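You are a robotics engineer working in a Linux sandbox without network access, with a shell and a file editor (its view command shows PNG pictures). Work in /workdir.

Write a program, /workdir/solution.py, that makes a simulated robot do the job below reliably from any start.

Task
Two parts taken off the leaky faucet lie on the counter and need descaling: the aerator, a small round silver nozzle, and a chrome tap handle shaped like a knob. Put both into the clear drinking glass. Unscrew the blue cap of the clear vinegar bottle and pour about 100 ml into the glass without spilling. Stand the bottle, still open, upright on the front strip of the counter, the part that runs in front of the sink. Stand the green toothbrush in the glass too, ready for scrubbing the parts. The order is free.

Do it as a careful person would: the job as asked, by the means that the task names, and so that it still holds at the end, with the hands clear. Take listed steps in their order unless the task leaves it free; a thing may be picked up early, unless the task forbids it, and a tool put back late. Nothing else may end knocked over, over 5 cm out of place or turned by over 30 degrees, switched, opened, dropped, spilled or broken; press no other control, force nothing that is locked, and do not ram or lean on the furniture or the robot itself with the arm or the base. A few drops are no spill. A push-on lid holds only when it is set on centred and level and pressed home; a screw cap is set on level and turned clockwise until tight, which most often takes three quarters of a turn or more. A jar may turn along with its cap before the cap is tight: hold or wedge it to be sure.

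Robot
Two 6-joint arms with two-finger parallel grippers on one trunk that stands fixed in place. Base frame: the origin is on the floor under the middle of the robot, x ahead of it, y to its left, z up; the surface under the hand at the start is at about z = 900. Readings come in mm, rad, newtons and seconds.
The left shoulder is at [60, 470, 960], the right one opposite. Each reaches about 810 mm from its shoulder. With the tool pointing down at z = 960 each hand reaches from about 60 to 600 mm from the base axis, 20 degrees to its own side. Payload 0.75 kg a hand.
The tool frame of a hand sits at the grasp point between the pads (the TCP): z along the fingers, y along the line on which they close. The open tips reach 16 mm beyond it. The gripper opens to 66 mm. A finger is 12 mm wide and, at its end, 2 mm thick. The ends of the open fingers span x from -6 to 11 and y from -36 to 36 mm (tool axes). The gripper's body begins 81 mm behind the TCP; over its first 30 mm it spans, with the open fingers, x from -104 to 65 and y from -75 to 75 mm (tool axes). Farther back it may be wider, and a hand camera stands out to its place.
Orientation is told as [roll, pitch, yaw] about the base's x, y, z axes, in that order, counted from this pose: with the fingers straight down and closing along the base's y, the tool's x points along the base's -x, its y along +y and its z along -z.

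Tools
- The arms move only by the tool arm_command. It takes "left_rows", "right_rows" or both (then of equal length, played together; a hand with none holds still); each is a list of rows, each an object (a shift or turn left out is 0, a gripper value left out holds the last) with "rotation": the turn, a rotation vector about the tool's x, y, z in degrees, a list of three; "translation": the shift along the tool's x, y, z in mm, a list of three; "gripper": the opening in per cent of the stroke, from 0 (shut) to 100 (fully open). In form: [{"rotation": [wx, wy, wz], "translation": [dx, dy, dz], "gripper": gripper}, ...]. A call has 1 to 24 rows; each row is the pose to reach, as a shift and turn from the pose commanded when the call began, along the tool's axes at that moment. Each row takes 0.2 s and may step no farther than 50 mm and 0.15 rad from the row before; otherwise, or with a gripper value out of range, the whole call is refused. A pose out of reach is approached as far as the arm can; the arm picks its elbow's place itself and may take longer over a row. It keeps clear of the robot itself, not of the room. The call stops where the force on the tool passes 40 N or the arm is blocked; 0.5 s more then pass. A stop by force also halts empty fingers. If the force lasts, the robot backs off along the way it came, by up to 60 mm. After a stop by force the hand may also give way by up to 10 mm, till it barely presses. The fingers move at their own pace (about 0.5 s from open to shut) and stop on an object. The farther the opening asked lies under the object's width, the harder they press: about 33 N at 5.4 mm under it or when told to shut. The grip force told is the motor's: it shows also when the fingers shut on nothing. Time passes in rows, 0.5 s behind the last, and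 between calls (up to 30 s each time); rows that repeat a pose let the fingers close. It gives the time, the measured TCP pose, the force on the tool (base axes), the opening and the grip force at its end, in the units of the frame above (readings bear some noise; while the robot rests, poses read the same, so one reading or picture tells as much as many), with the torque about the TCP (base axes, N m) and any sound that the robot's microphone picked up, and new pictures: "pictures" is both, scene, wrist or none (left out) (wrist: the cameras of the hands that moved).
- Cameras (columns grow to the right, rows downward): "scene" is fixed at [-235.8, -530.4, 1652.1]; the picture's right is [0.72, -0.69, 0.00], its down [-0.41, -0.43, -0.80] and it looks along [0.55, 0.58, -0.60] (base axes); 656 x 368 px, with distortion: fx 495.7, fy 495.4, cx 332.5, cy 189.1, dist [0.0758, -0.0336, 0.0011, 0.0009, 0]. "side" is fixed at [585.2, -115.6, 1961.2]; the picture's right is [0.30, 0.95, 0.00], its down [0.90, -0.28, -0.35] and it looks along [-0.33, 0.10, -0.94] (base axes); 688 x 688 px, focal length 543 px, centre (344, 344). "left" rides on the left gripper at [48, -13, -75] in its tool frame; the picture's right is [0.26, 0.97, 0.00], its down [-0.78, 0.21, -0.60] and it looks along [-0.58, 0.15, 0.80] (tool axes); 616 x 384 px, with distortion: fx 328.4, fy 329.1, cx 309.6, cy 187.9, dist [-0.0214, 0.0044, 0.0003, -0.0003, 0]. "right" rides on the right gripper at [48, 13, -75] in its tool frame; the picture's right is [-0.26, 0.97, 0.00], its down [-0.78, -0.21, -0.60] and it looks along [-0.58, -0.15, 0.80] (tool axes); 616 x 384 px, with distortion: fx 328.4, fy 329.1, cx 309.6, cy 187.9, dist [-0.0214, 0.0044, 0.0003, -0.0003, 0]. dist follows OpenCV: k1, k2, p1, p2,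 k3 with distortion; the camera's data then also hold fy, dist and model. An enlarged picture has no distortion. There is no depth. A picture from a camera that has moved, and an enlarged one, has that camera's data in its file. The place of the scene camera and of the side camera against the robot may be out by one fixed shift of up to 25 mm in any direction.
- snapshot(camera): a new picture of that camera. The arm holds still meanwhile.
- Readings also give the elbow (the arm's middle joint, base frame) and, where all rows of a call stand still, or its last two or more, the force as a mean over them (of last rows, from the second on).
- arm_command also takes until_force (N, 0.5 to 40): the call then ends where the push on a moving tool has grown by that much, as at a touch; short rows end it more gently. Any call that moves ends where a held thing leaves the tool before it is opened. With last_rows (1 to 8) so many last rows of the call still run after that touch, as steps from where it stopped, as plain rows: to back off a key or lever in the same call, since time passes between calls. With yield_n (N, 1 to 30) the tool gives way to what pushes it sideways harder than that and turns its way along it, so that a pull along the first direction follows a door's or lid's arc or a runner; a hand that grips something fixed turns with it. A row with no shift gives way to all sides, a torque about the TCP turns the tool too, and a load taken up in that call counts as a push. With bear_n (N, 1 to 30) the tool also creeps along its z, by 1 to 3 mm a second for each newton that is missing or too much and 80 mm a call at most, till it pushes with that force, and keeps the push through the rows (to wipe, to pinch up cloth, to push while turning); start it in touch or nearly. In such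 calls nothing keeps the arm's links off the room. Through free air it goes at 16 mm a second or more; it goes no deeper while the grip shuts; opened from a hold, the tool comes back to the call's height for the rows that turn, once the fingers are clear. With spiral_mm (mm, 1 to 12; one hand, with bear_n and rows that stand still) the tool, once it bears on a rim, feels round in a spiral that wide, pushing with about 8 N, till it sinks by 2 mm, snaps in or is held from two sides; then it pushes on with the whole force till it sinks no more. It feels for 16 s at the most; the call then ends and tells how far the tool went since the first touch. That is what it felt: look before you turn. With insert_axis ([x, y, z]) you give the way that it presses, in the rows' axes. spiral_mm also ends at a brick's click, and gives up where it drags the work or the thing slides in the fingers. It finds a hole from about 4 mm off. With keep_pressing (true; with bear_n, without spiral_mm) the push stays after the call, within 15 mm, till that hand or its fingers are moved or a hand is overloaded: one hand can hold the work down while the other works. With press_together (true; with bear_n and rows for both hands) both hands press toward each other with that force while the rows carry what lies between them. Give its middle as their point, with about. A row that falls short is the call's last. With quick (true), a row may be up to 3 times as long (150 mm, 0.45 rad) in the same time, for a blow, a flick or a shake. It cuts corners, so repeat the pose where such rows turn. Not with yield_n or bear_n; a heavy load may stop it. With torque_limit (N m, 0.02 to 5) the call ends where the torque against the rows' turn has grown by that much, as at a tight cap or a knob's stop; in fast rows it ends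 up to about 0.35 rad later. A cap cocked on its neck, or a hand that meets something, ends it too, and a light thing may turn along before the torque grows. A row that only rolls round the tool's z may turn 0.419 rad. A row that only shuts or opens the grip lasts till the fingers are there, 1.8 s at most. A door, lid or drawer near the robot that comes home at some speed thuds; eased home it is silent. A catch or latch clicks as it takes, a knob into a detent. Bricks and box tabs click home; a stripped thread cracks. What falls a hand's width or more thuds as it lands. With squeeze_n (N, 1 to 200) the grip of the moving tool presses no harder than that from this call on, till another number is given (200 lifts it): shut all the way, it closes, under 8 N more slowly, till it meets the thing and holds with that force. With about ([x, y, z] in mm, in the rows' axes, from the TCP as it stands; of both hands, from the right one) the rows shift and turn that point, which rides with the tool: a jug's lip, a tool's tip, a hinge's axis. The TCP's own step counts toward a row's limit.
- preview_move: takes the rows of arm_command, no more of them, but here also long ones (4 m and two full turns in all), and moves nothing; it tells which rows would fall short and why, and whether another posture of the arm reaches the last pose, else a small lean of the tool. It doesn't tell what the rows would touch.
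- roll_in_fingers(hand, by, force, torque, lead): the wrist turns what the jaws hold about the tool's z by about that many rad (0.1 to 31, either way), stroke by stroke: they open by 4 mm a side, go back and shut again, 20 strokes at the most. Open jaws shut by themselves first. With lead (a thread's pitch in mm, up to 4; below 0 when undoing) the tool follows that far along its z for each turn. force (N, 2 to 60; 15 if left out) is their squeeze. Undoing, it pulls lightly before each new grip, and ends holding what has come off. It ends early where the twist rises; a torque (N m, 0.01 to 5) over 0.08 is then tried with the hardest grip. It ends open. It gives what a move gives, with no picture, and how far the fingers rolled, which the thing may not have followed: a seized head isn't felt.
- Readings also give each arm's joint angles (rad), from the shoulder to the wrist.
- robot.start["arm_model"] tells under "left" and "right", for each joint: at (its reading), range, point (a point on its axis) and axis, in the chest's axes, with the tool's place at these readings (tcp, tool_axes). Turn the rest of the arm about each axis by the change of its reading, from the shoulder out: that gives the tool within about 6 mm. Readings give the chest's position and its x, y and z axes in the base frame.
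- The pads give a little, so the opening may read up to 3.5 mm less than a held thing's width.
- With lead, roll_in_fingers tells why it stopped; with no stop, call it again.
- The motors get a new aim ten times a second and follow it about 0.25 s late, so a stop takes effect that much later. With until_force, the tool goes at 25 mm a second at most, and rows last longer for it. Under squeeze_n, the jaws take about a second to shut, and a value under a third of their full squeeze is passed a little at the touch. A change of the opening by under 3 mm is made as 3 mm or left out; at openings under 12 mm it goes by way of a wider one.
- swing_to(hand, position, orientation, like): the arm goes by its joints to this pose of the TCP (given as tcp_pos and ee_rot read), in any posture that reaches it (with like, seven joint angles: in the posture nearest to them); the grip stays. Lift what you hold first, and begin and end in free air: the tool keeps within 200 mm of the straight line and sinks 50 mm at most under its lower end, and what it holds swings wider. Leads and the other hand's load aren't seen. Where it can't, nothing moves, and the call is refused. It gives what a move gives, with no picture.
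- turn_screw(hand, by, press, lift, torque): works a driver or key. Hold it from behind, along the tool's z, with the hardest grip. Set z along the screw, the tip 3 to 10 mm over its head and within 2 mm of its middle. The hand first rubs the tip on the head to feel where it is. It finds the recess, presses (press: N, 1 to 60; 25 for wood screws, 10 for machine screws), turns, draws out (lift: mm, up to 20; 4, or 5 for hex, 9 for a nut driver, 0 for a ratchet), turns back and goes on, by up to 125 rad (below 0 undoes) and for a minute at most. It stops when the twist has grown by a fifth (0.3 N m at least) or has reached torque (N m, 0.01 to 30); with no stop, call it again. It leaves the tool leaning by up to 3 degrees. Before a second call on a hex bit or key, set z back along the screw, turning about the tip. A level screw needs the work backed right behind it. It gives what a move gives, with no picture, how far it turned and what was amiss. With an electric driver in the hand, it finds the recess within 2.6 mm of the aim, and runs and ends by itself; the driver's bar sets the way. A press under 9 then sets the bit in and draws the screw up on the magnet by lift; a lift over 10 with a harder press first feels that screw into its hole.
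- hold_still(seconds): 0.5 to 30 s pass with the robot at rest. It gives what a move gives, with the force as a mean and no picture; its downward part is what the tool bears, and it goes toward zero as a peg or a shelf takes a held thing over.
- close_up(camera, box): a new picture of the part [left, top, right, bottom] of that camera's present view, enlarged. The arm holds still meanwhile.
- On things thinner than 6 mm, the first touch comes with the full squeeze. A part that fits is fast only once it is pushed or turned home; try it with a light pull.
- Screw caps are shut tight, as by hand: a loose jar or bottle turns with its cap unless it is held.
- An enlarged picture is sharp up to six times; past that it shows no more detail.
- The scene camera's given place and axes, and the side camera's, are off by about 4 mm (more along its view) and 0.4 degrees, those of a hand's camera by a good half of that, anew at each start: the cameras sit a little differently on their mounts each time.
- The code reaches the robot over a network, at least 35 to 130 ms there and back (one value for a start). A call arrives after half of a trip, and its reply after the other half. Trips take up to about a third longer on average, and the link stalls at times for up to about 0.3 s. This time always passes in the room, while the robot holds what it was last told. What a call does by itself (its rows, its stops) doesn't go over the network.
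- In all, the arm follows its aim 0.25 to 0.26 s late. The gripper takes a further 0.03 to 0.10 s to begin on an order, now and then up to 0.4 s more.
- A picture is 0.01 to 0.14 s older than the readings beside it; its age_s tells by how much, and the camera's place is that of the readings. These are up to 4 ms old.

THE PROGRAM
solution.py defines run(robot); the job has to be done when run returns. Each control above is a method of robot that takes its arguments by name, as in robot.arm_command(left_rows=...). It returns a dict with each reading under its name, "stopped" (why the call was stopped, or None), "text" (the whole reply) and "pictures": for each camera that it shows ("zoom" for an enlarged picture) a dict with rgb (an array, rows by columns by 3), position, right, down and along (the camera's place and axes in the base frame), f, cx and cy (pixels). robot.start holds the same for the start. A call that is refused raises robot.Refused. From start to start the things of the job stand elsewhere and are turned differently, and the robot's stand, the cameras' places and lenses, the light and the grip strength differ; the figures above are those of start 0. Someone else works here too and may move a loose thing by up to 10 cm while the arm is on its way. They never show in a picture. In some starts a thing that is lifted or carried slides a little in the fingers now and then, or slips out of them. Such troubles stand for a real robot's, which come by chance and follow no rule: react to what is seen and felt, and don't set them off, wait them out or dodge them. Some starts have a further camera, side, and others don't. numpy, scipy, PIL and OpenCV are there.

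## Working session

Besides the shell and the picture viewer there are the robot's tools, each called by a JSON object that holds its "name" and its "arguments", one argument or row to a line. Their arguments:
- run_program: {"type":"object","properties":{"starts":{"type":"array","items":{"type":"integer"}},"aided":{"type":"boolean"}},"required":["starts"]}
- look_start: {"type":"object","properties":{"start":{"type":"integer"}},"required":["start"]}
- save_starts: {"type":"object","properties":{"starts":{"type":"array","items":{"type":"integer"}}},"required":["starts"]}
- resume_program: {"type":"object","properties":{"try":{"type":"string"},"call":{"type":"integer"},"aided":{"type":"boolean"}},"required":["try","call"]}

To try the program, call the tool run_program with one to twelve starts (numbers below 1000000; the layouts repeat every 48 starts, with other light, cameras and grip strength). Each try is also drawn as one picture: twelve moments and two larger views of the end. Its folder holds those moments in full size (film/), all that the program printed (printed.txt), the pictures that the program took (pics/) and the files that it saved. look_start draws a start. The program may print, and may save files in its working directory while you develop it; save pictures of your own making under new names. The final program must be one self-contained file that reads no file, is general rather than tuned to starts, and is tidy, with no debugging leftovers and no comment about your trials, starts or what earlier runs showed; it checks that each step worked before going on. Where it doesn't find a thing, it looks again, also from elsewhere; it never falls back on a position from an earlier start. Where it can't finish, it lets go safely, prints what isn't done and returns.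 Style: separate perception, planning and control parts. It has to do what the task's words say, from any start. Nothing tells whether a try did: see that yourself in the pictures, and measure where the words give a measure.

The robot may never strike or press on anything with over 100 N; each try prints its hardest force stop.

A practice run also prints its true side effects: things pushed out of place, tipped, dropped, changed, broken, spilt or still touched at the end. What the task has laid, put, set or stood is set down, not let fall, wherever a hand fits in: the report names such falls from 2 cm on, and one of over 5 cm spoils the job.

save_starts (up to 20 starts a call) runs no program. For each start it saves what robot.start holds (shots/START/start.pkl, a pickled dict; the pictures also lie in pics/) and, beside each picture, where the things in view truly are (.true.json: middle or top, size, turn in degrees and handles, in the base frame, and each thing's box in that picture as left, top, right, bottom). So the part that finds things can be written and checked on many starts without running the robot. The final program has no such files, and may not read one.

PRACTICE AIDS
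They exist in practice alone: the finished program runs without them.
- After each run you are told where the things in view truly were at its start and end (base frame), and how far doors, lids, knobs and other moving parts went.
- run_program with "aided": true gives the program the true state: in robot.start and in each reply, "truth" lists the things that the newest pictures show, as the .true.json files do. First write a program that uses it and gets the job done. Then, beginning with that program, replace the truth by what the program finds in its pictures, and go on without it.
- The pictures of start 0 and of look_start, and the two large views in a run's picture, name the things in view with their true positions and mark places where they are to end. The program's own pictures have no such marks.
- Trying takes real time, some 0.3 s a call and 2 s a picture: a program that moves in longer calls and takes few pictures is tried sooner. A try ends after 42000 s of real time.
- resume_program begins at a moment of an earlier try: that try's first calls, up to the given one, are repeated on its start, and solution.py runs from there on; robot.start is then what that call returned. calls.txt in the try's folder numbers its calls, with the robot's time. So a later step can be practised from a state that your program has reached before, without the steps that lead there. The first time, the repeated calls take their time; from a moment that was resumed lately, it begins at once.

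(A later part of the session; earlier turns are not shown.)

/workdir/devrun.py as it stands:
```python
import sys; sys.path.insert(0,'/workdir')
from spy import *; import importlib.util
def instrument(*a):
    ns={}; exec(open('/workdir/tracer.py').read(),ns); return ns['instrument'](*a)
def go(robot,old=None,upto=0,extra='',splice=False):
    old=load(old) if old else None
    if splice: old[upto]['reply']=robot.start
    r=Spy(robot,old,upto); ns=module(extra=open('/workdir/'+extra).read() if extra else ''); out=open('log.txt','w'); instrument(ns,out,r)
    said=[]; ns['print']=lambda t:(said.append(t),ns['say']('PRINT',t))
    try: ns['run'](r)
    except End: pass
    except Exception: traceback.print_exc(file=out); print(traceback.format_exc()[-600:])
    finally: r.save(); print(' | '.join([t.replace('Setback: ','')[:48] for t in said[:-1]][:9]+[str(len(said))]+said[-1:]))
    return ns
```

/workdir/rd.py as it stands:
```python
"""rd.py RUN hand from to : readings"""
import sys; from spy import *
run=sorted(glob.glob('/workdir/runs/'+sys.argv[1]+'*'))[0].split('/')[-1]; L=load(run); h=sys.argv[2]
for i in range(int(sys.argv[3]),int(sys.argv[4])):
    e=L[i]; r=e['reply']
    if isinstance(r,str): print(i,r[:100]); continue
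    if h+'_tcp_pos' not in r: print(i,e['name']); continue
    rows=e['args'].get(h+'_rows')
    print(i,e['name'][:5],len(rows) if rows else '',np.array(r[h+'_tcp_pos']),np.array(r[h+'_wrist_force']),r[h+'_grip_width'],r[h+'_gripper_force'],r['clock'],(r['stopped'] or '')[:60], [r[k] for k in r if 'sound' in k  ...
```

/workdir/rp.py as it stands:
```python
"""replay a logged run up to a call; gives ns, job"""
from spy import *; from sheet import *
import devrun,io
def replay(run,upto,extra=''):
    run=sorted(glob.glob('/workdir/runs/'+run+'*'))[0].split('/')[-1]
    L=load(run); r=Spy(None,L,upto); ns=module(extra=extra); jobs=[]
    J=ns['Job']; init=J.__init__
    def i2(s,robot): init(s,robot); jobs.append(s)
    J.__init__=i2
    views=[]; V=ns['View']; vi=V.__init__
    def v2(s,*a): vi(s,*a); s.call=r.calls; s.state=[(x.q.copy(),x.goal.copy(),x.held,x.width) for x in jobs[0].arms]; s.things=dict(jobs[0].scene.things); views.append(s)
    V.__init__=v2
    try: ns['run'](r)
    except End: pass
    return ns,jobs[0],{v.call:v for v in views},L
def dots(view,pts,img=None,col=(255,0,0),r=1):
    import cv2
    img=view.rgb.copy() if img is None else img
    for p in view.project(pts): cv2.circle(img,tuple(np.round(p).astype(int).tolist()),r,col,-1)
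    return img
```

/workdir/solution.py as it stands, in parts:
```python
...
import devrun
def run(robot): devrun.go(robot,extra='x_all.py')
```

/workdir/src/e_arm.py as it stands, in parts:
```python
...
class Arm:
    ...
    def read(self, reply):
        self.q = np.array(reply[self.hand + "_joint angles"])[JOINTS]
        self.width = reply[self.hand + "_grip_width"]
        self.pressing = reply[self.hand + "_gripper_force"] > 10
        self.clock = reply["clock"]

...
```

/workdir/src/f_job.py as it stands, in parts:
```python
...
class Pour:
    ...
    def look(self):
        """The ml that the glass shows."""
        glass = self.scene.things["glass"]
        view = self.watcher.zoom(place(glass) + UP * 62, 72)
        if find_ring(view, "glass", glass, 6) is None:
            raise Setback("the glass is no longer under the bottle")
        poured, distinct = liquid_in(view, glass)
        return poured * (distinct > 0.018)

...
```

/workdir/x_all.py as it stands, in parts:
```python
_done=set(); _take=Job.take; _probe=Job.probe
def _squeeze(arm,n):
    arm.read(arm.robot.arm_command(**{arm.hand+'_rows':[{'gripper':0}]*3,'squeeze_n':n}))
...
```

```bash
cd /workdir && export OMP_NUM_THREADS=1 OPENBLAS_NUM_THREADS=1; ./lg 047_start604 "#697 refine" | cut -c1-130; ./lg 047_start301 stand_brush | grep -v "^ *!!" | cut -c1-130; python rd.py 047_start604 left 66 76;  python rd.py 047_start604 left 194 208
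```

```text
    #697 refine toothbrush -> True P[475, -161, 900] yaw 44
    #727 refine glass -> True P[422, -15, 900]
   #727 watch R 135 -> False
    #736 refine glass -> True P[427, -18, 900]
   #736 watch R 135 -> True
  #740 fit_brush P[414, -27, 1179] P[73, 0, -6] -> (P[74, 0, -11] 0.907)
 #766 probe R P[437, -7, 1047] -> 8.06
  #774 area_in P[427, -18, 900] 110 -> 250
 #774 sees_brush L -> True
#774 withdraw
PRINT The job is done.
#448 stand_brush
 #448 brush_fell_in  -> False
 #448 offer_brush
   #448 take toothbrush
    #454 refine toothbrush -> True P[540, 258, 900] yaw 93
    #458 refine toothbrush -> True P[539, 258, 900] yaw 93
    PRINT swivel: 7.5 > 7.2
    #487 refine glass -> True P[556, -14, 900]
   #487 watch L 135 -> True
  #491 fit_brush P[534, 0, 1189] P[68, 0, 43] -> (P[60, 0, 59] 0.931)
    #501 refine glass -> True P[556, -15, 900]
   #501 watch L 135 -> True
  #505 fit_brush P[538, 5, 1193] P[60, 0, 59] -> (P[58, 0, 59] 0.938)
PRINT Setback: made to fall in.
#515 recover
#520 stand_brush
 #520 brush_fell_in  -> False
 #520 offer_brush
   #520 put L P[401, -17, 915]
   #544 take toothbrush
    #550 refine toothbrush -> False P[385, -96, 900] yaw 78
    #551 search toothbrush
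     #601 find toothbrush -> True P[380, -147, 900] yaw 79
   #601 take toothbrush
    #605 refine toothbrush -> True P[381, -145, 900] yaw 78
    #607 refine toothbrush -> True P[381, -145, 900] yaw 78
    #638 refine glass -> True P[555, -21, 900]
   #638 watch R 135 -> True
  #642 fit_brush P[546, -25, 1194] P[87, 0, 4] -> (P[83, 0, 1] 0.934)
 #668 probe R P[565, -12, 1055] -> 15.5
  #676 area_in P[555, -21, 900] 110 -> 169
 #676 sees_brush L -> True
#676 withdraw
PRINT The job is done.
66 close_up
67 arm_c 5 [ 414.7   80.7 1084.3] [-10.7   7.7   0.6] 66.0 0.0 90.9  
68 arm_c 12 [ 414.3   80.2 1016.4] [ 1.7 -0.9  5.3] 66.0 0.0 93.9  
69 arm_c 2 [ 414.2   80.4 1016.4] [-3.2  1.   5.4] 53.6 32.9 95.6  
70 arm_c 1 [ 414.9   81.1 1016.6] [  7.6  -5.2 -13.4] 53.6 32.4 96.3  
71 arm_c 4 [ 416.4   81.1 1055.2] [-2.3 -0.3 -3.2] 47.2 30.8 98.2  
72 hold_  [ 416.1   81.1 1055.3] [ 0.3 -0.3 -5. ] 47.2 31.5 99.8  
73 hold_  [ 416.3   81.2 1055.8] [ 1.6 -0.4 -3.5] 47.2 31.4 101.3  
74 arm_c 4 [ 417.6   81.  1078.2] [  1.9   0.4 -13.4] 47.2 30.7 102.7  
75 arm_c 4 [ 417.    79.9 1102.7] [  3.2  -1.  -14.1] 47.2 30.4 104.2  
194 arm_c 2 [ 375.3   94.7 1088.9] [  6.5 -10.5  -3.6] 65.6 0.0 229.4  
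195 arm_c 12 [ 375.5   95.5 1020.5] [ 1.  -2.4  6.9] 65.6 0.1 232.4  
196 arm_c 2 [ 375.    95.6 1020.3] [-2.9  1.   5.2] 53.6 31.9 234.2  
197 arm_c 1 [ 374.5   93.8 1021. ] [ -0.2  -0.8 -17. ] 53.6 31.8 235.0  
198 arm_c 4 [ 376.    93.6 1054.3] [  2.1  -0.6 -16. ] 53.6 32.8 236.9  
199 arm_c 4 [ 328.1  146.1 1054.3] [ 10.3 -10.1 -11.7] 53.6 32.9 238.3  
200 arm_c 16 [ 214.4 -132.8 1037.1] [-5.  17.  -3.7] 53.6 32.7 242.1  
201 arm_c 2 [ 214.6 -134.1 1039.8] [  0.6   0.5 -13.4] 53.6 33.1 243.1  
202 arm_c 2 [ 213.9 -132.6 1037.8] [  3.1 -17.8 -10.6] 53.6 32.8 244.0  
203 arm_c 2 [ 215.4 -132.2 1038.6] [  4.7 -17.7  -8. ] 53.6 32.3 245.0  
204 arm_c  [ 215.5 -132.  1038.8] [  4.5 -17.3  -8.8] 53.6 32.6 246.2  
205 swing  [ 215.5 -131.6 1039.4] [  4.1 -14.4  -7.6] 53.6 32.3 248.7  
206 hold_  [ 215.6 -131.4 1039.7] [  4.7 -13.4  -8.3] 53.6 32.6 250.1  
207 close_up
```

View /workdir/runs/047_start604/film.png

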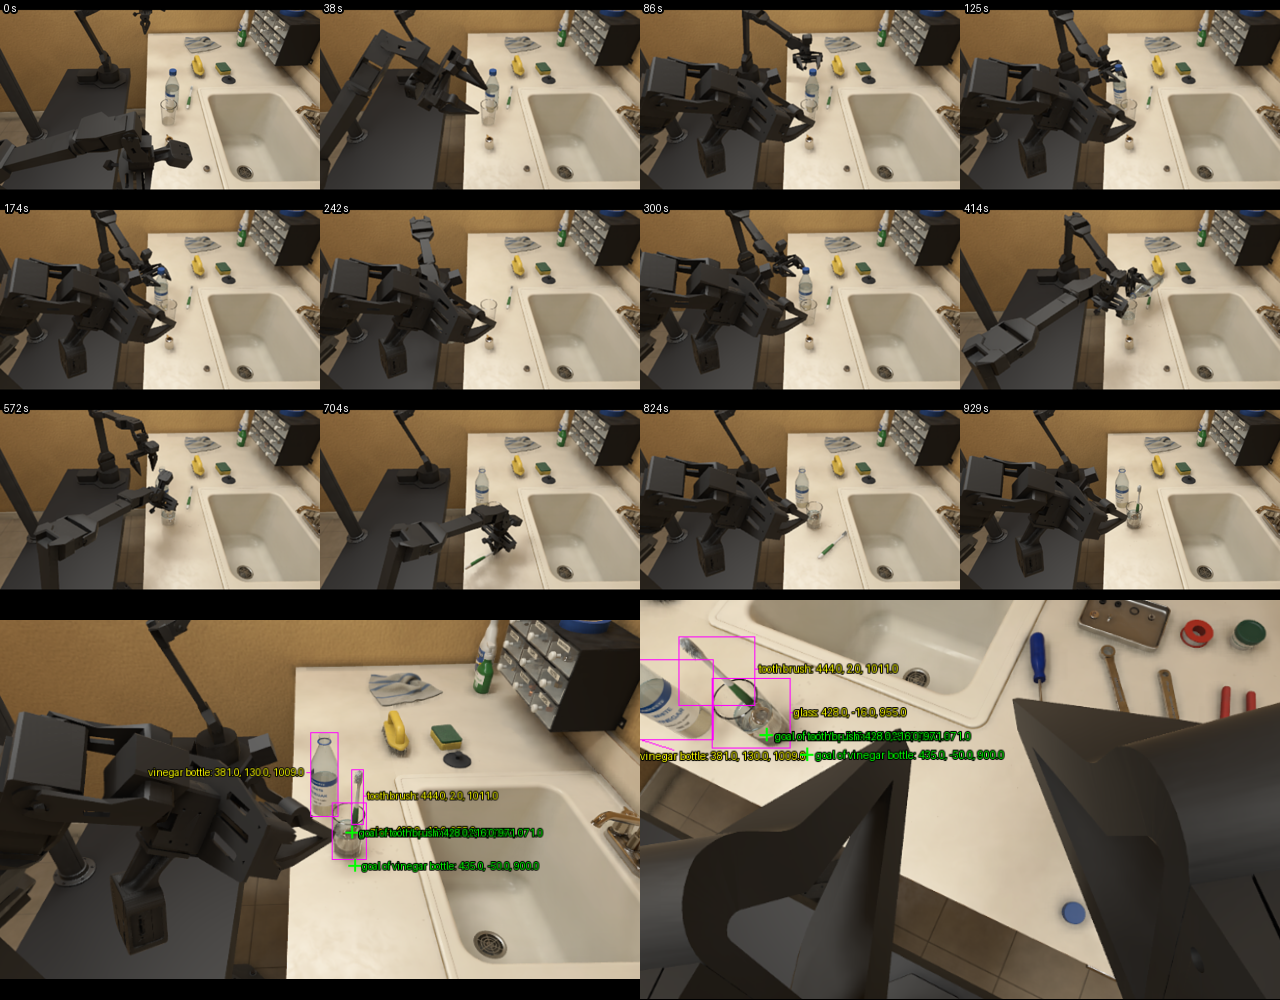

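```bash
cd /workdir && export OMP_NUM_THREADS=1 OPENBLAS_NUM_THREADS=1; python rd.py 047_start604 right 559 580 | cut -c1-90; python - <<'E' 2>&1 | tail -8
from rp import *
ns,job,V,L=replay('047_start604',730,extra=open('x_all.py').read().replace("def _squeeze","def _squeeze"))
for c in sorted(V):
    if 540<c<640:
        v=V[c]; g=v.things['glass']; p=ns['find_ring'](v,'glass',g,40)
        print(c,None if p is None else p.round())
E
```

```text
559 arm_c 2 [ 395.4  -11.6 1168.6] [ -8.5 -10.2  -3.8] 4.0 32.8 670.3  
560 arm_c 7 [ 394.6  -10.8 1128.3] [1.7 3.2 7.4] 4.0 33.3 672.3  
561 arm_c 6 [ 410.3    8.  1109.2] [ -9.  -13.2  -0.1] 4.0 33.4 674.1  
562 arm_c 2 [ 410.7    8.6 1108.9] [ -9.8 -10.9   0.2] 20.0 0.0 675.2  
563 hold_  [ 410.9    8.7 1109.2] [-6.6 -8.1  1.8] 20.0 0.0 676.3  
564 hold_  [ 411.     9.1 1109.4] [-5.5 -6.4  1.7] 20.0 0.0 677.8  
565 arm_c 2 [ 412.5    8.  1109.8] [-4.6 -9.1  2.9] 1.2 32.8 679.0  
566 hold_  [ 412.5    8.2 1110. ] [-5.  -7.9  3. ] 1.2 32.8 680.6  
567 hold_  [ 412.5    8.4 1110.1] [-3.9 -7.8  2.2] 1.2 33.3 682.2  
568 swing  [ 412.7    8.5 1110.5] [-2.9 -6.5  1.8] 1.2 32.9 684.6  
569 hold_  [ 412.7    8.6 1110.5] [-3.2 -6.2  2.2] 1.2 32.2 686.0  
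570 arm_c 4 [ 408.8    8.6 1132.3] [  0.4  -0.5 -11.1] 1.2 33.4 687.4  
571 arm_c 4 [ 407.9    8.8 1156.7] [ -1.4   0.8 -11. ] 1.2 33.2 688.7  
572 arm_c 4 [ 408.3    9.1 1183. ] [  0.3   1.1 -11. ] 1.2 33.0 690.1  
573 swing  [ 408.     7.3 1243.9] [ 1.  -0.8 -8.5] 1.2 32.9 692.1  
574 hold_  [ 408.8    6.5 1245. ] [ 1.5 -0.6 -7.5] 1.2 32.7 693.4  
575 it found no way there; nothing moved
576 swing  [ 464.3  -64.7 1095.5] [-14.9 -14.   -7.6] 1.2 33.3 695.2  
577 hold_  [ 464.6  -65.  1095.7] [-11.4 -10.3  -6.5] 1.2 32.7 696.6  
578 swing  [ 420.  -184.9 1033.4] [-14.5 -10.5  -6.6] 1.2 33.0 698.4  
579 hold_  [ 420.  -185.1 1033.2] [-16.9 -12.7  -8.3] 1.2 33.2 699.7  
551 [ 406.   -1. 1010.]
555 [ 408.   -1. 1010.]
597 None
602 None
607 None
632 [ 428.  -18. 1010.]
635 [ 428.  -18. 1010.]
638 [ 427.  -16. 1010.]
```

```bash
cd /workdir && ls && wc -l src/* && grep -n "def recover" -A75 src/f_job.py
```

```text
__pycache__
build.py
cal.py
cal022.pkl
d_lie.py
data
dev.py
dev2.py
dev3.py
devrun.py
dump.py
dv.py
ed.py
exp1.py
exp2.py
fit0.py
forces.py
grid.py
ja.py
kin.py
layouts.pkl
leads.py
lg
lie
lm.pkl
lm.py
marks.pkl
mk.sh
mont.py
o0.txt
o1.txt
opt_survey.py
pics
pics.py
plot.py
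pv.py
rd.py
reach.py
rp.py
runs
sheet.py
shots
solution.py
solution_039.py
spy.py
src
src_old1
src_old2
src_old3
src_old4
src_old5
src_old6
st.py
start0
stub.py
summ.py
summ2.py
sv.py
t1.py
t_cal.py
t_cal2.py
t_cal3.py
t_cal4.py
t_cal5.py
t_cap.py
t_chain.py
t_d.py
t_g.py
t_gauge.py
t_l.py
t_learn.py
t_lie0.py
t_lie1.py
t_lie2.py
t_lie3.py
t_lie4.py
t_parts.py
t_plan.py
t_same.py
t_sink.py
tags.py
tracer.py
truecal.pkl
v
x1.py
x2.py
x_all.py
x_lie1.py
x_slide.py
x_slide_m.py
x_slip.py
   249 src/a_head.py
   132 src/b_view.py
   493 src/c_find.py
   483 src/d_plan.py
   215 src/e_arm.py
   559 src/f_job.py
  2131 total
492:    def recover(self):
493-        """Open fingers that are shut to no purpose, and draw the arms back from whatever they are near, empty ones first."""
494-        for arm in self.arms:
495-            with suppress(Setback):
496-                arm.wait(1)
497-                arm.note_slide()
498-                arm.trusted = False
499-                if (arm.pressing or arm.held) and not arm.has_hold() or arm.holds("cap") and self.scene.capped:
500-                    arm.release(max(arm.width + 9, 28))
501-        for arm in sorted(self.arms, key=lambda arm: (bool(arm.held), -place(arm.pose)[2])):
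502-            with suppress(Setback):
503-                for _ in range(6):
504-                    if self.planner.room(arm).clearance(arm.goal) > MARGIN:
505-                        break
506-                    pose = arm.chain.tool(arm.goal)
507-                    arm.glide(raised(pose, 25) if arm.held else pose @ shift(-UP * 25), 8)
508-                self.park(arm)
509-
510-    def attempt(self, step, *things):
511-        """Do the step, beginning it anew after a setback; tells whether it got done."""
512-        for _ in range(8):
513-            try:
514-                step(*things)
515-                return True
516-            except Exception as setback:    # whatever went wrong, the hands must not be left in the midst of it
517-                print(f"Setback: {setback}.")
518-                self.recover()
519-                if isinstance(setback, DeadEnd):
520-                    break
521-        return False
522-
523-    def let_down(self, arm):
524-        """Lower what the hand holds onto the counter right under it, and let go."""
525-        if arm.held:
526-            kind, (x, _, z) = arm.held.kind, place(arm.pose)
527-            if not (40 < x - self.scene.edge < 230 and arm.sink(z - COUNTER, 6)):
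528-                raise Setback(f"the {kind} is not over the counter")
529-            arm.relax()
530-            self.let_go(arm, arm.pose)
531-
532-    def clear_hands(self):
533-        """Set down what the hands hold; tells whether they are then empty."""
534-        for arm in self.arms:
535-            if arm.held and not self.attempt(self.leave, arm.held.kind):
536-                self.attempt(self.let_down, arm)
537-        return not any(arm.held for arm in self.arms)
538-
539-    def withdraw(self):
540-        for arm in self.arms:
541-            self.park(arm)
542-
543-
544-def run(robot):
545-    job, undone = Job(robot), []
546-    if not job.attempt(job.survey):
547-        print("Nothing is done: the things on the counter were not found.")
548-        return
549-    able = True
550-    for task, *step in (("unscrewing the cap", job.uncap), ("setting the cap down", job.leave, "cap"),
551-                        ("pouring the vinegar", job.pour), ("standing the bottle in front of the sink", job.leave, "bottle"),
552-                        ("putting the aerator into the glass", job.drop, "aerator"),
553-                        ("putting the tap handle into the glass", job.drop, "knob"),
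554-                        ("standing the toothbrush in the glass", job.stand_brush)):
555-        if not (able and job.attempt(*step)):
556-            undone.append(task)
557-            able = able and job.clear_hands()
558-    job.attempt(job.withdraw)
559-    print("Not done: " + "; ".join(undone) + "." if undone else "The job is done.")
```

```bash
cd /workdir && cat src/f_job.py | sed -n 1,492p
```

```text
# ======================================================================================
# The job
# ======================================================================================

READY = deg([0, -20, 60, 0, 100, 0])
SURVEY = deg([(45, -20, 70, -40, 90, -120), (85, 10, 60, -60, 80, -150), (55, -10, 50, -10, 50, -160),
              (55, -5, 40, 30, 75, 120), (55, -25, 55, -5, 80, 150), (30, -20, 95, 25, 45, 130),
              (5, 10, 45, 50, 75, 155), (0, -25, 45, 30, 100, 135)])
ASIDES = deg([(0, 0, 0, 0, 0, 0), (-8, 0, 0, 0, 0, 0), (0, 8, -8, 0, 6, 0)])
OVER_PARTS = 76.0   # mm over the glass's floor
FLOW = 13.0         # ml for each step of the pour
DRY, EMPTIED = deg([60, 98])    # tilts of the bottle at which nothing runs yet, and nothing is left
LOOK_SIZE = {"bottle": 45, "glass": 62, "aerator": 36, "knob": 42, "toothbrush": 62}


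def need(option, what):
    if option.pose is None:
        raise NoRoom(f"there is no room to {what}")
    return option.pose


def sight_bottle(holder, watcher, blue):
    """The hold that the bottle is seen in by the other hand's camera, going by that blue part of its top."""
    bottle = holder.pose @ holder.held.pose
    points = carry(bottle, blue)
    moved, share = fit_blue(watcher.zoom(points.mean(0), 55), points)
    if share < 0.35:
        raise Setback("the bottle's top is not to be seen")
    seen = Held("bottle", inv(holder.pose) @ shift(moved) @ bottle)
    if by_neck(seen):
        holder.held = seen
        raise Setback("the bottle has slid down in the fingers")
    return seen


class Pour:
    """One hand tilts the bottle over the glass while the other one's camera watches the level rise."""

    def __init__(self, scene, arm, watcher, toward, side):
        self.scene, self.arm, self.watcher, self.toward, self.side = scene, arm, watcher, toward, side
        self.held, self.tilt = arm.held, 0.0

    def pose(self, tilt):
        return pouring(self.scene.things["glass"], self.held, self.toward, self.side, tilt)

    def tip(self, tilt, step):
        tilts = np.linspace(self.tilt, tilt, int(np.ceil(abs(tilt - self.tilt) / step - 0.01)) + 1)[1:]
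        self.tilt = tilt
        self.arm.follow(self.arm.chain.solve(self.pose(tilts)))

    def look(self):
        """The ml that the glass shows."""
        glass = self.scene.things["glass"]
        view = self.watcher.zoom(place(glass) + UP * 62, 72)
        if find_ring(view, "glass", glass, 6) is None:
            raise Setback("the glass is no longer under the bottle")
        poured, distinct = liquid_in(view, glass)
        return poured * (distinct > 0.018)

    def dose(self):
        """Pour the dose, in one go if all goes well, and top it up if the calm level is short."""
        self.tip(DRY, deg(3))
        self.arm.wait(1)
        self.held = sight_bottle(self.arm, self.watcher, BLUE_COLLAR)
        self.tip(DRY + deg(3), deg(3))
        poured = self.look()
        reached = self.tilt
        for _ in range(4):
            if poured > DOSE - 10 or reached >= EMPTIED:
                break
            if reached > self.tilt:
                self.tip(reached - deg(4), deg(1.5))
            self.bout(DOSE - poured)
            reached = self.tilt
            self.tip(reached - deg(4), deg(2))
            self.tip(reached - deg(9), deg(1.25))
            self.arm.wait(3)
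            poured = self.look()
        print(f"The glass holds about {poured:.0f} ml.")
        if abs(poured - DOSE) > 25:
            raise DeadEnd("the glass does not hold the dose")

    def bout(self, lacking):
        """Tilt on, at a steady flow once it runs, till the level is about to reach the dose."""
        onset = None
        while self.tilt < EMPTIED:
            yields = (bottle_keeps(self.tilt) - bottle_keeps(self.tilt + deg(2))) / deg(2)
            self.tip(self.tilt + min(FLOW / yields * (1.4 if onset is None else 1), deg(1.6)), deg(2))
            poured = self.look()
            if onset is None and poured > DOSE - lacking + 3:
                onset = self.tilt
            if onset is not None:
                reckoned = bottle_keeps(onset) - bottle_keeps(self.tilt)
                if poured > DOSE - min(15, lacking / 2) or reckoned > 1.5 * lacking + 10:
                    return

    def right(self):
        """Tilt back gently, and let the lip drip off over the glass on the way."""
        if self.arm.holds("bottle"):
            if self.tilt > DRY:
                self.tip(DRY, deg(1.5))
                self.arm.wait(1.5)
            self.held = self.arm.held
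            self.tip(0.0, deg(3))


class Job:
    """The steps of the job. Each raises Setback where it fails, and can then be begun anew."""

    def __init__(self, robot):
        self.arms = [Arm(robot, hand) for hand in ("left", "right")]
        self.scene = Scene()
        self.asides = itertools.cycle(ASIDES)
        self.vouched = {}   # till when a search vouches for a thing's place, although close looks make nothing of it

    @property
    def planner(self):
        return Planner(self.scene, self.arms)

    # Getting about

    def go(self, arm, q):
        if abs(arm.goal - q).max() > 1e-3:
            for via in self.planner.route(arm, q):
                if arm.holds("bottle"):
                    count = int(max(abs(via - arm.goal).max() / 0.07, norm(place(arm.chain.tool(via) - arm.pose)) / 20)) + 2
                    arm.follow(np.linspace(arm.goal, via, count)[1:])
                else:
                    arm.swing(via)

    def reach(self, arm, pose):
        self.go(arm, arm.chain.solve(pose))

    def park(self, arm):
        if not arm.held:
            self.go(arm, PARK)

    # Finding things

    def survey(self):
        """Look the counter over from high above, calibrate the arms and find everything."""
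        views, aside = [], next(self.asides)
        for arm in self.arms:
            arm.swing(READY)
        for arm in self.arms:
            for q in (*SURVEY + aside, PARK):
                arm.swing(q)
                views.append(arm.look())
        self.scene.learn([arm.camera for arm in self.arms], views)
        for kind in THINGS:
            with suppress(Setback):
                self.locate(kind)

    def look_over(self):
        """Pictures of the whole counter from the hands that are free, from other places each time."""
        views, aside = [], next(self.asides)
        for arm in self.arms:
            if not arm.held:
                self.park(self.planner.other(arm))
                for q in (*SURVEY + aside, PARK):
                    with suppress(NoPath):
                        if self.planner.room(arm).clearance(q) > 2 * MARGIN:
                            self.go(arm, q)
                            views.append(arm.look())
        return views

    def search(self, kind):
        """Find a thing that is not where it was."""
        views, before = [], self.scene.things.get(kind)
        for _ in ASIDES:
            views += self.look_over()
            if self.scene.find(kind, views):
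                if before is not None and norm(place(self.scene.things[kind] - before)) < 6:
                    self.vouched[kind] = max(arm.clock for arm in self.arms) + 75
                return
        raise DeadEnd(f"the {kind} is nowhere to be seen")

    def locate(self, kind):
        if kind not in self.scene.things:
            self.search(kind)

    def sight(self, arm, kind):
        """Take a close look at the thing; gives how it has moved from where it was believed, or None if it is gone."""
        before = self.scene.things[kind]
        arm.trim()
        if self.scene.refine(kind, arm.zoom(self.scene.landmark(kind), LOOK_SIZE[kind])):
            return self.scene.things[kind] @ inv(before)
        return np.eye(4) if arm.clock < self.vouched.get(kind, 0) else None

    # Picking and placing

    def home_in(self, arm, kind, way):
        """Go the way but for its last pose, correcting it by looks at the thing; gives the way, or None if it moved."""
        self.reach(arm, way[0])
        for index in range(len(way) - 1):
            if index:
                arm.glide(way[index], 12)
            if index < 2:
                moved = self.sight(arm, kind)
                if moved is None or norm(place(moved @ way[-1] - way[-1])) > 12:
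                    arm.glide(way[0])
                    if moved is None:
                        self.search(kind)
                    return None
                way = moved @ way
        return way

    def take(self, kind):
        """Pick the thing up, unless it turns out to have moved."""
        self.locate(kind)
        arm, grasp, held = need(self.planner.grasp(kind), f"take the {kind}")
        self.park(self.planner.other(arm))
        arm.grip(GAPE[kind])
        way = self.home_in(arm, kind, approach(held, grasp))
        if way is None:
            return
        arm.trim()
        if kind in ("aerator", "toothbrush"):
            arm.land(way[-1])
        else:
            arm.glide(way[-1], 6)
        arm.close_on(held)
        del self.scene.things[kind]
        for stage in lifting(arm.chain, kind, arm.chain.tool(arm.goal)):
            arm.glide(stage, 8)
        arm.check_width(kind)

    def take_or_make_room(self, kind):
        try:
            self.take(kind)
        except NoRoom:
            blocker = self.planner.blocker(kind)
            if blocker is None:
                raise
            self.take(blocker)
            self.leave(blocker)

    def put(self, arm, pose):
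        """Set the held thing down; an early touch means that the place is taken or that the thing has slid down."""
        kind, thing = arm.held.kind, pose @ arm.held.pose
        if not arm.trusted:     # it may hang far lower than believed
            with suppress(NoPath):
                self.reach(arm, raised(pose, 130))
        self.reach(arm, raised(pose, LIFT[kind]))
        if not arm.has_hold():
            raise Setback(f"the {kind} has fallen out of the hand")
        try:
            arm.land(pose)
        except Blocked:
            self.scene.shunned.append(place(standing(place(thing))))
            arm.held = Held(kind, inv(raised(pose, place(arm.pose - pose)[2])) @ thing)
            raise
        self.let_go(arm, shift(place(arm.pose - pose)) @ pose)
        if kind == "bottle" and self.sight(arm, kind) is None:
            self.search(kind)

    def let_go(self, arm, pose):
        """Open the hand, which is at that pose with its load on the counter, and draw it back."""
        held, thing = arm.held, pose @ arm.held.pose
        self.scene.things[held.kind] = standing(place(thing), azimuth(thing[:3, 0]))
        arm.release(GAPE[held.kind])
        for stage in departure(held, pose)[1:]:
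            arm.glide(stage, 8)

    def hand_over(self, giver, pose):
        """Pass the toothbrush from hand to hand."""
        taker = self.planner.other(giver)
        self.reach(giver, pose)
        taker.grip(50)
        self.reach(taker, approach(RECEIVED, receiving(taker, giver.pose @ giver.held.pose))[0])
        self.sight_brush(giver, taker)
        for stage in approach(RECEIVED, receiving(taker, giver.pose @ giver.held.pose))[2:]:
            taker.glide(stage, 8)
        taker.trim()
        taker.close_on(RECEIVED)
        giver.release(GAPE["toothbrush"])
        giver.glide(departure(RECEIVED, pose)[1], 8)
        taker.check_width("toothbrush")

    @staticmethod
    def sight_brush(holder, watcher):
        """Correct how the toothbrush sits in the hand, by the other hand's camera; gives how far its tail was off."""
        holder.trim()
        before = holder.held.pose
        held, fit = fit_brush(watcher.zoom(place(holder.pose @ before), 85), holder.pose, before)
        if fit < 0.4:
            raise Setback("the toothbrush is not to be seen in the hand")
        holder.held = Held("toothbrush", held)
        return norm(carry(held, TAIL) - carry(before, TAIL))

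    def fetch(self, kind):
        """The arm that holds the thing such that it can use it; from a poor or doubtful hold it is passed on."""
        for other in {arm.held.kind for arm in self.arms if arm.held} - {kind}:
            self.leave(other)
        self.locate("glass")
        for _ in range(7):
            arm = next((arm for arm in self.arms if arm.holds(kind)), None)
            if arm is None:
                self.take_or_make_room(kind)
                continue
            direct = self.planner.use(arm, arm.held)
            merit = direct.merit - 1000 * (not arm.trusted)
            plan, move = self.planner.relay, self.put
            if kind == "toothbrush" and arm.trusted:
                plan, move = self.planner.handover, self.hand_over
            passed = plan(arm, arm.held) if merit < -15 else NO_OPTION
            if passed.merit > merit:
                self.park(self.planner.other(arm))
                move(arm, passed.pose)
            elif direct.pose is None:
                self.leave(kind)
            else:
                return arm
        raise Setback(f"the {kind} could not be taken")

    def watch(self, arm, way, height):
        """Take the arm to the start of its way and the other camera to the glass; tells whether the glass is there."""
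        watcher, glass = self.planner.other(arm), self.scene.things["glass"]
        self.park(watcher)
        watcher.grip(OPEN)
        self.reach(arm, way[0])
        self.go(watcher, self.planner.viewpoint(watcher, height, arm.chain.solve(way)))
        moved = self.sight(watcher, "glass")
        if moved is None:
            self.search("glass")
        return moved is not None and norm(place(moved @ glass - glass)) < 12

    def bring(self, kind, height):
        """Hold the thing over the glass, with the other hand watching; gives the arm and its way into the glass."""
        for _ in range(4):
            arm = self.fetch(kind)
            glass, way = self.scene.things["glass"], insertion(arm.held, self.planner.use(arm, arm.held).pose)
            if self.watch(arm, np.array([way[0], *between(*way, 45)]), height):
                arm.check_width(kind)
                return arm, self.scene.things["glass"] @ inv(glass) @ way
        raise Setback("the glass does not stay in its place")

    # The steps

    def uncap(self):
        """Hold the bottle out to the other hand, which twists the cap off."""
        if not self.scene.capped:
            return
        holder = self.fetch("bottle")
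        turner = self.planner.other(holder)
        self.park(turner)
        self.reach(holder, need(self.planner.station(holder, holder.held), "open the bottle"))
        holder.trim()
        turner.grip(GAPE["cap"])
        self.reach(turner, self.planner.cap_grasp(turner, holder.pose @ holder.held.pose) @ shift(-UP * 55))
        for _ in range(2):
            turner.trim()
            holder.held = sight_bottle(holder, turner, BLUE_LID)
            grasp = self.planner.cap_grasp(turner, holder.pose @ holder.held.pose)
            turner.glide(grasp @ shift(-UP * 25), 10)
        for stroke in range(4):
            turner.screw(grasp @ shift(-UP * (25 if stroke == 0 else 0)), 2.4)
            turner.glide(grasp @ spin(2, 2.4), 6)
            turner.trim()
            turner.close_on(Held("cap", shift(UP * 18) @ spin(1, np.pi)))
            turner.screw(grasp @ shift(-UP * 2.5), -2.6)
            if self.comes_off(holder, turner):
                self.scene.capped = False
                turner.glide(turner.chain.tool(turner.goal) @ shift(-UP * 30), 8)
                turner.check_width("cap")
                return
            turner.glide(grasp @ shift(-UP * 2.5) @ spin(2, -2.6), 5)
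            turner.release(GAPE["cap"])
        raise Setback("the cap does not come off")

    @staticmethod
    def comes_off(holder, turner):
        """Pull lightly at the cap, and tell whether it leaves the bottle."""
        holder.wait(0.5)
        before = norm(place(turner.pose - holder.pose))
        turner.glide(turner.pose @ shift(-UP * 20), 4)
        holder.wait(0.5)
        return norm(place(turner.pose - holder.pose)) - before > 10

    def leave(self, kind):
        """Set the thing down for good, if a hand holds it."""
        for arm in self.arms:
            if arm.holds(kind):
                self.park(self.planner.other(arm))
                self.put(arm, need(self.planner.rest(arm, arm.held), f"set the {kind} down"))

    def line_up(self):
        """Bring the open bottle over the glass, with the other hand's camera watching both."""
        for _ in range(4):
            arm = self.fetch("bottle")
            pour = Pour(self.scene, arm, self.planner.other(arm), *self.planner.pour(arm, arm.held).pose)
            if self.watch(arm, pour.pose(POUR_TILTS), 105):
                return pour
        raise Setback("the glass does not stay in its place")

    def pour(self):
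        if self.scene.capped:
            raise DeadEnd("the bottle is still shut")
        pour = self.line_up()
        try:
            pour.dose()
        finally:
            pour.right()

    def drop(self, kind):
        """Reach into the glass with the part, as deep as the fingers go, and let go of it."""
        arm, (above, inside) = self.bring(kind, 105)
        watcher, glass = self.planner.other(arm), self.scene.things["glass"]
        arm.glide(above)
        arm.trim()
        before = watcher.zoom(place(glass) + UP * 50, 70)
        arm.glide(inside, 6)
        arm.check_width(kind)
        if norm(arm.miss) > 8:
            raise Setback(f"the {kind} does not go into the glass")
        arm.release(arm.width + 9)
        arm.glide(above, 8)
        arm.wait(2)
        view = watcher.zoom(place(glass) + UP * 50, 70)
        if area_in(view, changes(view, before), glass, 50) < 25:
            raise Setback(f"the {kind} is not to be seen in the glass")

    def offer_brush(self):
        """Hold the toothbrush upright over the glass, and see how it sits in the hand; gives the arm."""
        for _ in range(4):
            arm = self.bring("toothbrush", 135)[0]
            if self.sight_brush(arm, self.planner.other(arm)) < 15:
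                return arm
        raise Setback("the toothbrush cannot be lined up with the glass")

    @staticmethod
    def probe(arm, pose):
        """Lower the toothbrush toward the pose till it meets something; gives its tail's height over the glass's floor."""
        arm.glide(raised(pose, OVER_PARTS), 6)
        arm.trim()
        arm.sink(OVER_PARTS + 16, 4)
        return carry(arm.pose @ arm.held.pose, TAIL)[0, 2] - GLASS_FLOOR

    def sees_brush(self, watcher):
        """Whether that hand's camera sees the toothbrush in the glass."""
        glass = self.scene.things["glass"]
        view = watcher.zoom(place(glass) + UP * 75, 90)
        return area_in(view, view.tint(1) > 0.1, glass, 110) > 80

    def brush_fell_in(self):
        """Whether a toothbrush that has gone missing is seen in the glass, from both sides."""
        if "toothbrush" in self.scene.things or any(arm.held for arm in self.arms):
            return False
        self.locate("glass")
        for watcher in self.arms:
            self.park(self.planner.other(watcher))
            watcher.grip(OPEN)
            self.go(watcher, self.planner.viewpoint(watcher, 135, ()))
            if not self.sees_brush(watcher):
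                return False
        return True

    def stand_brush(self):
        """Feel along the glass's wall for a gap beside the parts, and let go of the toothbrush there."""
        with suppress(NoPath):
            if self.brush_fell_in():
                return
        arm = self.offer_brush()
        watcher, glass = self.planner.other(arm), self.scene.things["glass"]
        tail = carry(arm.pose @ arm.held.pose, TAIL)[0]
        middle = shift(place(glass) + UP * (GLASS_FLOOR - COUNTER) - tail) @ arm.pose
        arm.glide(raised(middle, 115), 8)
        arm.trim()
        arm.glide(raised(middle, OVER_PARTS), 6)
        gaps = []
        for angle in deg([0, 180, 90, 270, 45, 225, 135, 315]):
            pose = shift(heading(facing(middle) + angle) * (24.5 - 2.5 * abs(np.sin(angle)))) @ middle
            gaps.append((self.probe(arm, pose), pose))
            if gaps[-1][0] < 17:
                break
            arm.glide(raised(pose, OVER_PARTS), 6)
        else:
            if self.probe(arm, min(gaps, key=lambda gap: gap[0])[1]) > 32:
                raise Setback("the toothbrush finds no gap beside the parts")
        arm.relax()
        arm.release(arm.width + 12)
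        arm.release(GAPE["toothbrush"])
        arm.glide(arm.chain.tool(arm.goal) @ shift(-UP * 55), 5)
        arm.wait(2)
        if not self.sees_brush(watcher):
            raise Setback("the toothbrush is not to be seen in the glass")

    # Setbacks

    def recover(self):
```

```bash
cd /workdir && cat src/e_arm.py && cat build.py
```

```text
# ======================================================================================
# Control
# ======================================================================================

class Arm:
    """One arm with its gripper and camera. The aim leads the soft joints by their sag and friction."""

    def __init__(self, robot, hand):
        self.robot, self.hand = robot, hand
        self.chain = Chain(robot.start["arm_model"][hand], np.array(robot.start["chest position"]))
        self.side = np.sign(self.chain.shoulder[1])
        self.read(robot.start)
        self.aim = self.goal = self.q
        self.held = None
        self.trusted = False    # whether the thing can be taken to sit in the hand as believed
        self.camera = Camera(self.chain, robot.start["pictures"][hand], self.q)

    def read(self, reply):
        self.q = np.array(reply[self.hand + "_joint angles"])[JOINTS]
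        self.width = reply[self.hand + "_grip_width"]
        self.pressing = reply[self.hand + "_gripper_force"] > 10
        self.clock = reply["clock"]

    @property
    def pose(self):
        return self.chain.tool(self.q)

    @property
    def miss(self):
        """Where the TCP is, seen from where it was sent."""
        return place(self.pose) - place(self.chain.tool(self.goal))

    def holds(self, kind):
        return bool(self.held) and self.held.kind == kind

    def give(self, q):
        """Sag and friction band of the joints at q."""
        shoulder, elbow, wrist, tool = self.chain.frames(q)
        pivots = np.array([place(frame) for frame in (shoulder, shoulder, elbow, wrist, wrist, wrist)])
        axes = np.array([UP, shoulder[:3, 1], elbow[:3, 1], wrist[:3, 2], wrist[:3, 1], tool[:3, 2]])
        masses = [((pivots[1] + pivots[2]) / 2, [0, 0.8, 0, 0, 0, 0]), ((pivots[2] + pivots[4]) / 2, [0, 0.8, 0.8, 0, 0, 0]),
                  ((pivots[4] + place(tool)) / 2, [0, 0.9, 0.9, 0.9, 0.9, 0]), (place(tool), 0.38 * self.holds("bottle"))]
        gravity = -9.81e-3 * UP
        torque = self.chain.signs * sum((np.cross(centre - pivots, gravity) * axes).sum(1) * mass for centre, mass in masses)
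        sag = np.array([0, 0.114, 0, 0, 0, 0]) + torque * [0, 0.169, 0.11, 0.455, 0.255, 0]
        friction = np.array([0.22, 0.527, 0, 0.25, 0.27, 0.25]) + abs(torque) * [0, 0.088, 0.11, 0, 0, 0]
        return deg(sag), deg(np.maximum(friction, 0.05))

    def lead(self, path):
        """The aims that make the joints follow the path."""
        q, aims = self.q, []
        sag, friction = self.give(q)
        play = np.clip((self.aim - q + sag) / friction, -1, 1)
        for following in path:
            play = np.clip(play + (following - q) / deg(0.1), -1, 1)
            sag, friction = self.give(following)
            aims.append(following - sag + friction * play)
            q = following
        return aims

    def send(self, aims, opening=None):
        steps, last = [], self.aim
        for aim in aims:
            step = inv(self.chain.as_read(last)) @ self.chain.as_read(aim)
            count = int(max(norm(place(step)) / 44, norm(rotvec(step)) / 0.14)) + 1
            steps += list(np.linspace(last, aim, count + 1)[1:])
            last = aim
        for first in range(0, len(steps), 24):
            batch = np.array(steps[first:first + 24])
            rows = [{"translation": place(pose).tolist(), "rotation": np.degrees(rotvec(pose)).tolist()}
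                    for pose in inv(self.chain.as_read(self.aim)) @ self.chain.as_read(batch)]
            if opening is not None:
                rows = [dict(row, gripper=float(np.clip(100 * opening / OPEN, 0, 100))) for row in rows]
            try:
                reply = self.robot.arm_command(**{self.hand + "_rows": rows})
            except self.robot.Refused as refusal:
                self.goal = self.q
                raise Setback(f"the {self.hand} arm refused: {refusal}") from refusal
            self.finish(reply, batch[-1])

    def finish(self, reply, aim):
        self.read(reply)
        self.aim = aim
        if reply["stopped"]:
            self.aim = self.goal = self.q
            raise Setback(f"the {self.hand} arm stopped: {reply['stopped']}")
        if any("out of reach" in key for key in reply):
            self.aim = self.goal = self.q
            with suppress(self.robot.Refused):
                self.read(self.swing_to(self.aim))
            raise Setback(f"the {self.hand} arm fell short of a pose")
        if self.note_slide():
            self.goal = self.q
            raise Setback(f"the bottle is sliding through the {self.hand} hand")

    def note_slide(self):
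        """Narrowing fingers show that the bottle slides down, to hang by its collar; tells whether that is news."""
        way = NECK - inv(self.held.pose)[2, 3] if self.holds("bottle") and self.width < 47.5 else 0
        if way > 10:
            self.held = Held("bottle", self.held.pose @ shift(-UP * way))
        return way > 10

    def follow(self, path, opening=None):
        """Run through the joint path, one row for each of its points."""
        if np.isnan(path).any():
            raise Setback(f"a pose is out of the {self.hand} arm's reach")
        self.goal = path[-1]
        self.send(self.lead(path), opening)

    def swing_to(self, aim):
        pose = self.chain.as_read(aim)
        with warnings.catch_warnings():
            warnings.simplefilter("ignore")
            angles = Rotation.from_matrix((pose @ spin(1, np.pi))[:3, :3]).as_euler("xyz")
        return self.robot.swing_to(hand=self.hand, position=place(pose).tolist(), orientation=angles.tolist(),
                                   like=np.insert(aim, 2, 0).tolist())

    def swing(self, q):
        """Go to q by the joints, which also works where the wrist passes through straight; in halves if refused."""
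        aim = self.lead([q])[0]
        try:
            reply = self.swing_to(aim)
        except self.robot.Refused:
            if abs(q - self.goal).max() < 0.2:
                return self.follow(np.linspace(self.goal, q, 5)[1:])
            self.swing((self.goal + q) / 2)
            return self.swing(q)
        self.goal = q
        self.finish(reply, aim)
        self.wait(0.8)

    def glide(self, pose, step=15.0):
        """Move the tool on a straight line to the pose."""
        self.follow(self.chain.solve(between(self.chain.tool(self.goal), pose, step)))

    def screw(self, pose, roll):
        """Glide to the pose rolled about its z by that angle, the long way round if need be."""
        start = self.chain.tool(self.goal)
        first = azimuth((inv(pose) @ start)[:3, 0])
        shares = np.linspace(0, 1, int(abs(roll - first) / 0.13) + 2)[1:]
        poses = shift(place(start - pose) * (1 - shares[:, None])) @ pose @ spin(2, first + shares * (roll - first))
        self.follow(self.chain.solve(poses))

    def trim(self, tolerance=1.0):
        """Work off what the joints are still short of their goal."""
        for _ in range(3):
            short = self.goal - self.q
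            if norm(self.miss) < tolerance and abs(short).max() < deg(0.4):
                return
            sag, friction = self.give(self.goal)
            lead = self.aim - self.q + sag
            lead = np.where(np.sign(short) * lead > 0.8 * friction, lead, 0.8 * np.sign(short) * friction)
            self.send([np.where(abs(short) > deg([0.07, 0.07, 0.07, 0.2, 0.15, 0.2]), self.goal - sag + lead, self.aim)] * 2)

    def sink(self, most, step=3.0):
        """Lower the tool till it stays behind its goal, as on touching; tells whether it did within `most` mm."""
        for _ in range(int(np.ceil(most / step))):
            self.glide(raised(self.chain.tool(self.goal), -step))
            if self.miss[2] > 4:
                return True
        return False

    def land(self, pose):
        """Come down on the counter at the pose."""
        self.glide(raised(pose, 20 if self.held else 7), 8)
        self.trim()
        if self.miss[2] > 5:
            raise Blocked(f"the {self.hand} hand has met something too early")
        if not self.sink(90 if self.held else 45):
            raise Setback(f"the {self.hand} hand did not meet the counter")
        self.relax()

    def relax(self):
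        """Stay where the arm has got to, resting lightly on what it has met."""
        sag, friction = self.give(self.q)
        self.goal = self.q
        self.send([self.q - sag + 0.4 * friction * np.sign(sag) * [0, 1, 1, 0, 0, 0]] * 2)

    def grip(self, opening):
        self.send([self.aim] * 2, opening)

    def close_on(self, held):
        self.grip(0)
        self.check_width(held.kind)
        self.held, self.trusted = held, True

    def release(self, opening):
        self.held = None
        self.grip(opening)
        self.wait(0.5)

    def has_hold(self):
        return bool(self.held) and self.width > 0.6

    def check_width(self, kind):
        low, high = WIDTH[kind]
        if not low < self.width < high:
            raise Setback(f"the {self.hand} hand has no proper hold on the {kind}")

    def wait(self, seconds):
        self.read(self.robot.hold_still(seconds=seconds))

    def look(self):
        return View(self.camera, self.robot.snapshot(camera=self.hand)["pictures"][self.hand], self.q)

    def zoom(self, point, half):
        """An enlarged picture of what lies within `half` mm of the point."""
        lens, local = self.camera.lens, carry(inv(self.camera.pose(self.q)), point[None])[0]
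        middle, reach = lens.pixels(local), half * lens.focal[0] * norm(local) / local[2] ** 2
        box = np.clip([middle - reach, middle + reach], 0, lens.size)
        if local[2] < 30 or (box[1] - box[0]).min() < 20:
            return self.look()
        return View(self.camera, self.robot.close_up(camera=self.hand, box=box.ravel().tolist())["pictures"]["zoom"], self.q)
from spy import source
open('/workdir/solution.py','w').write(source())
```

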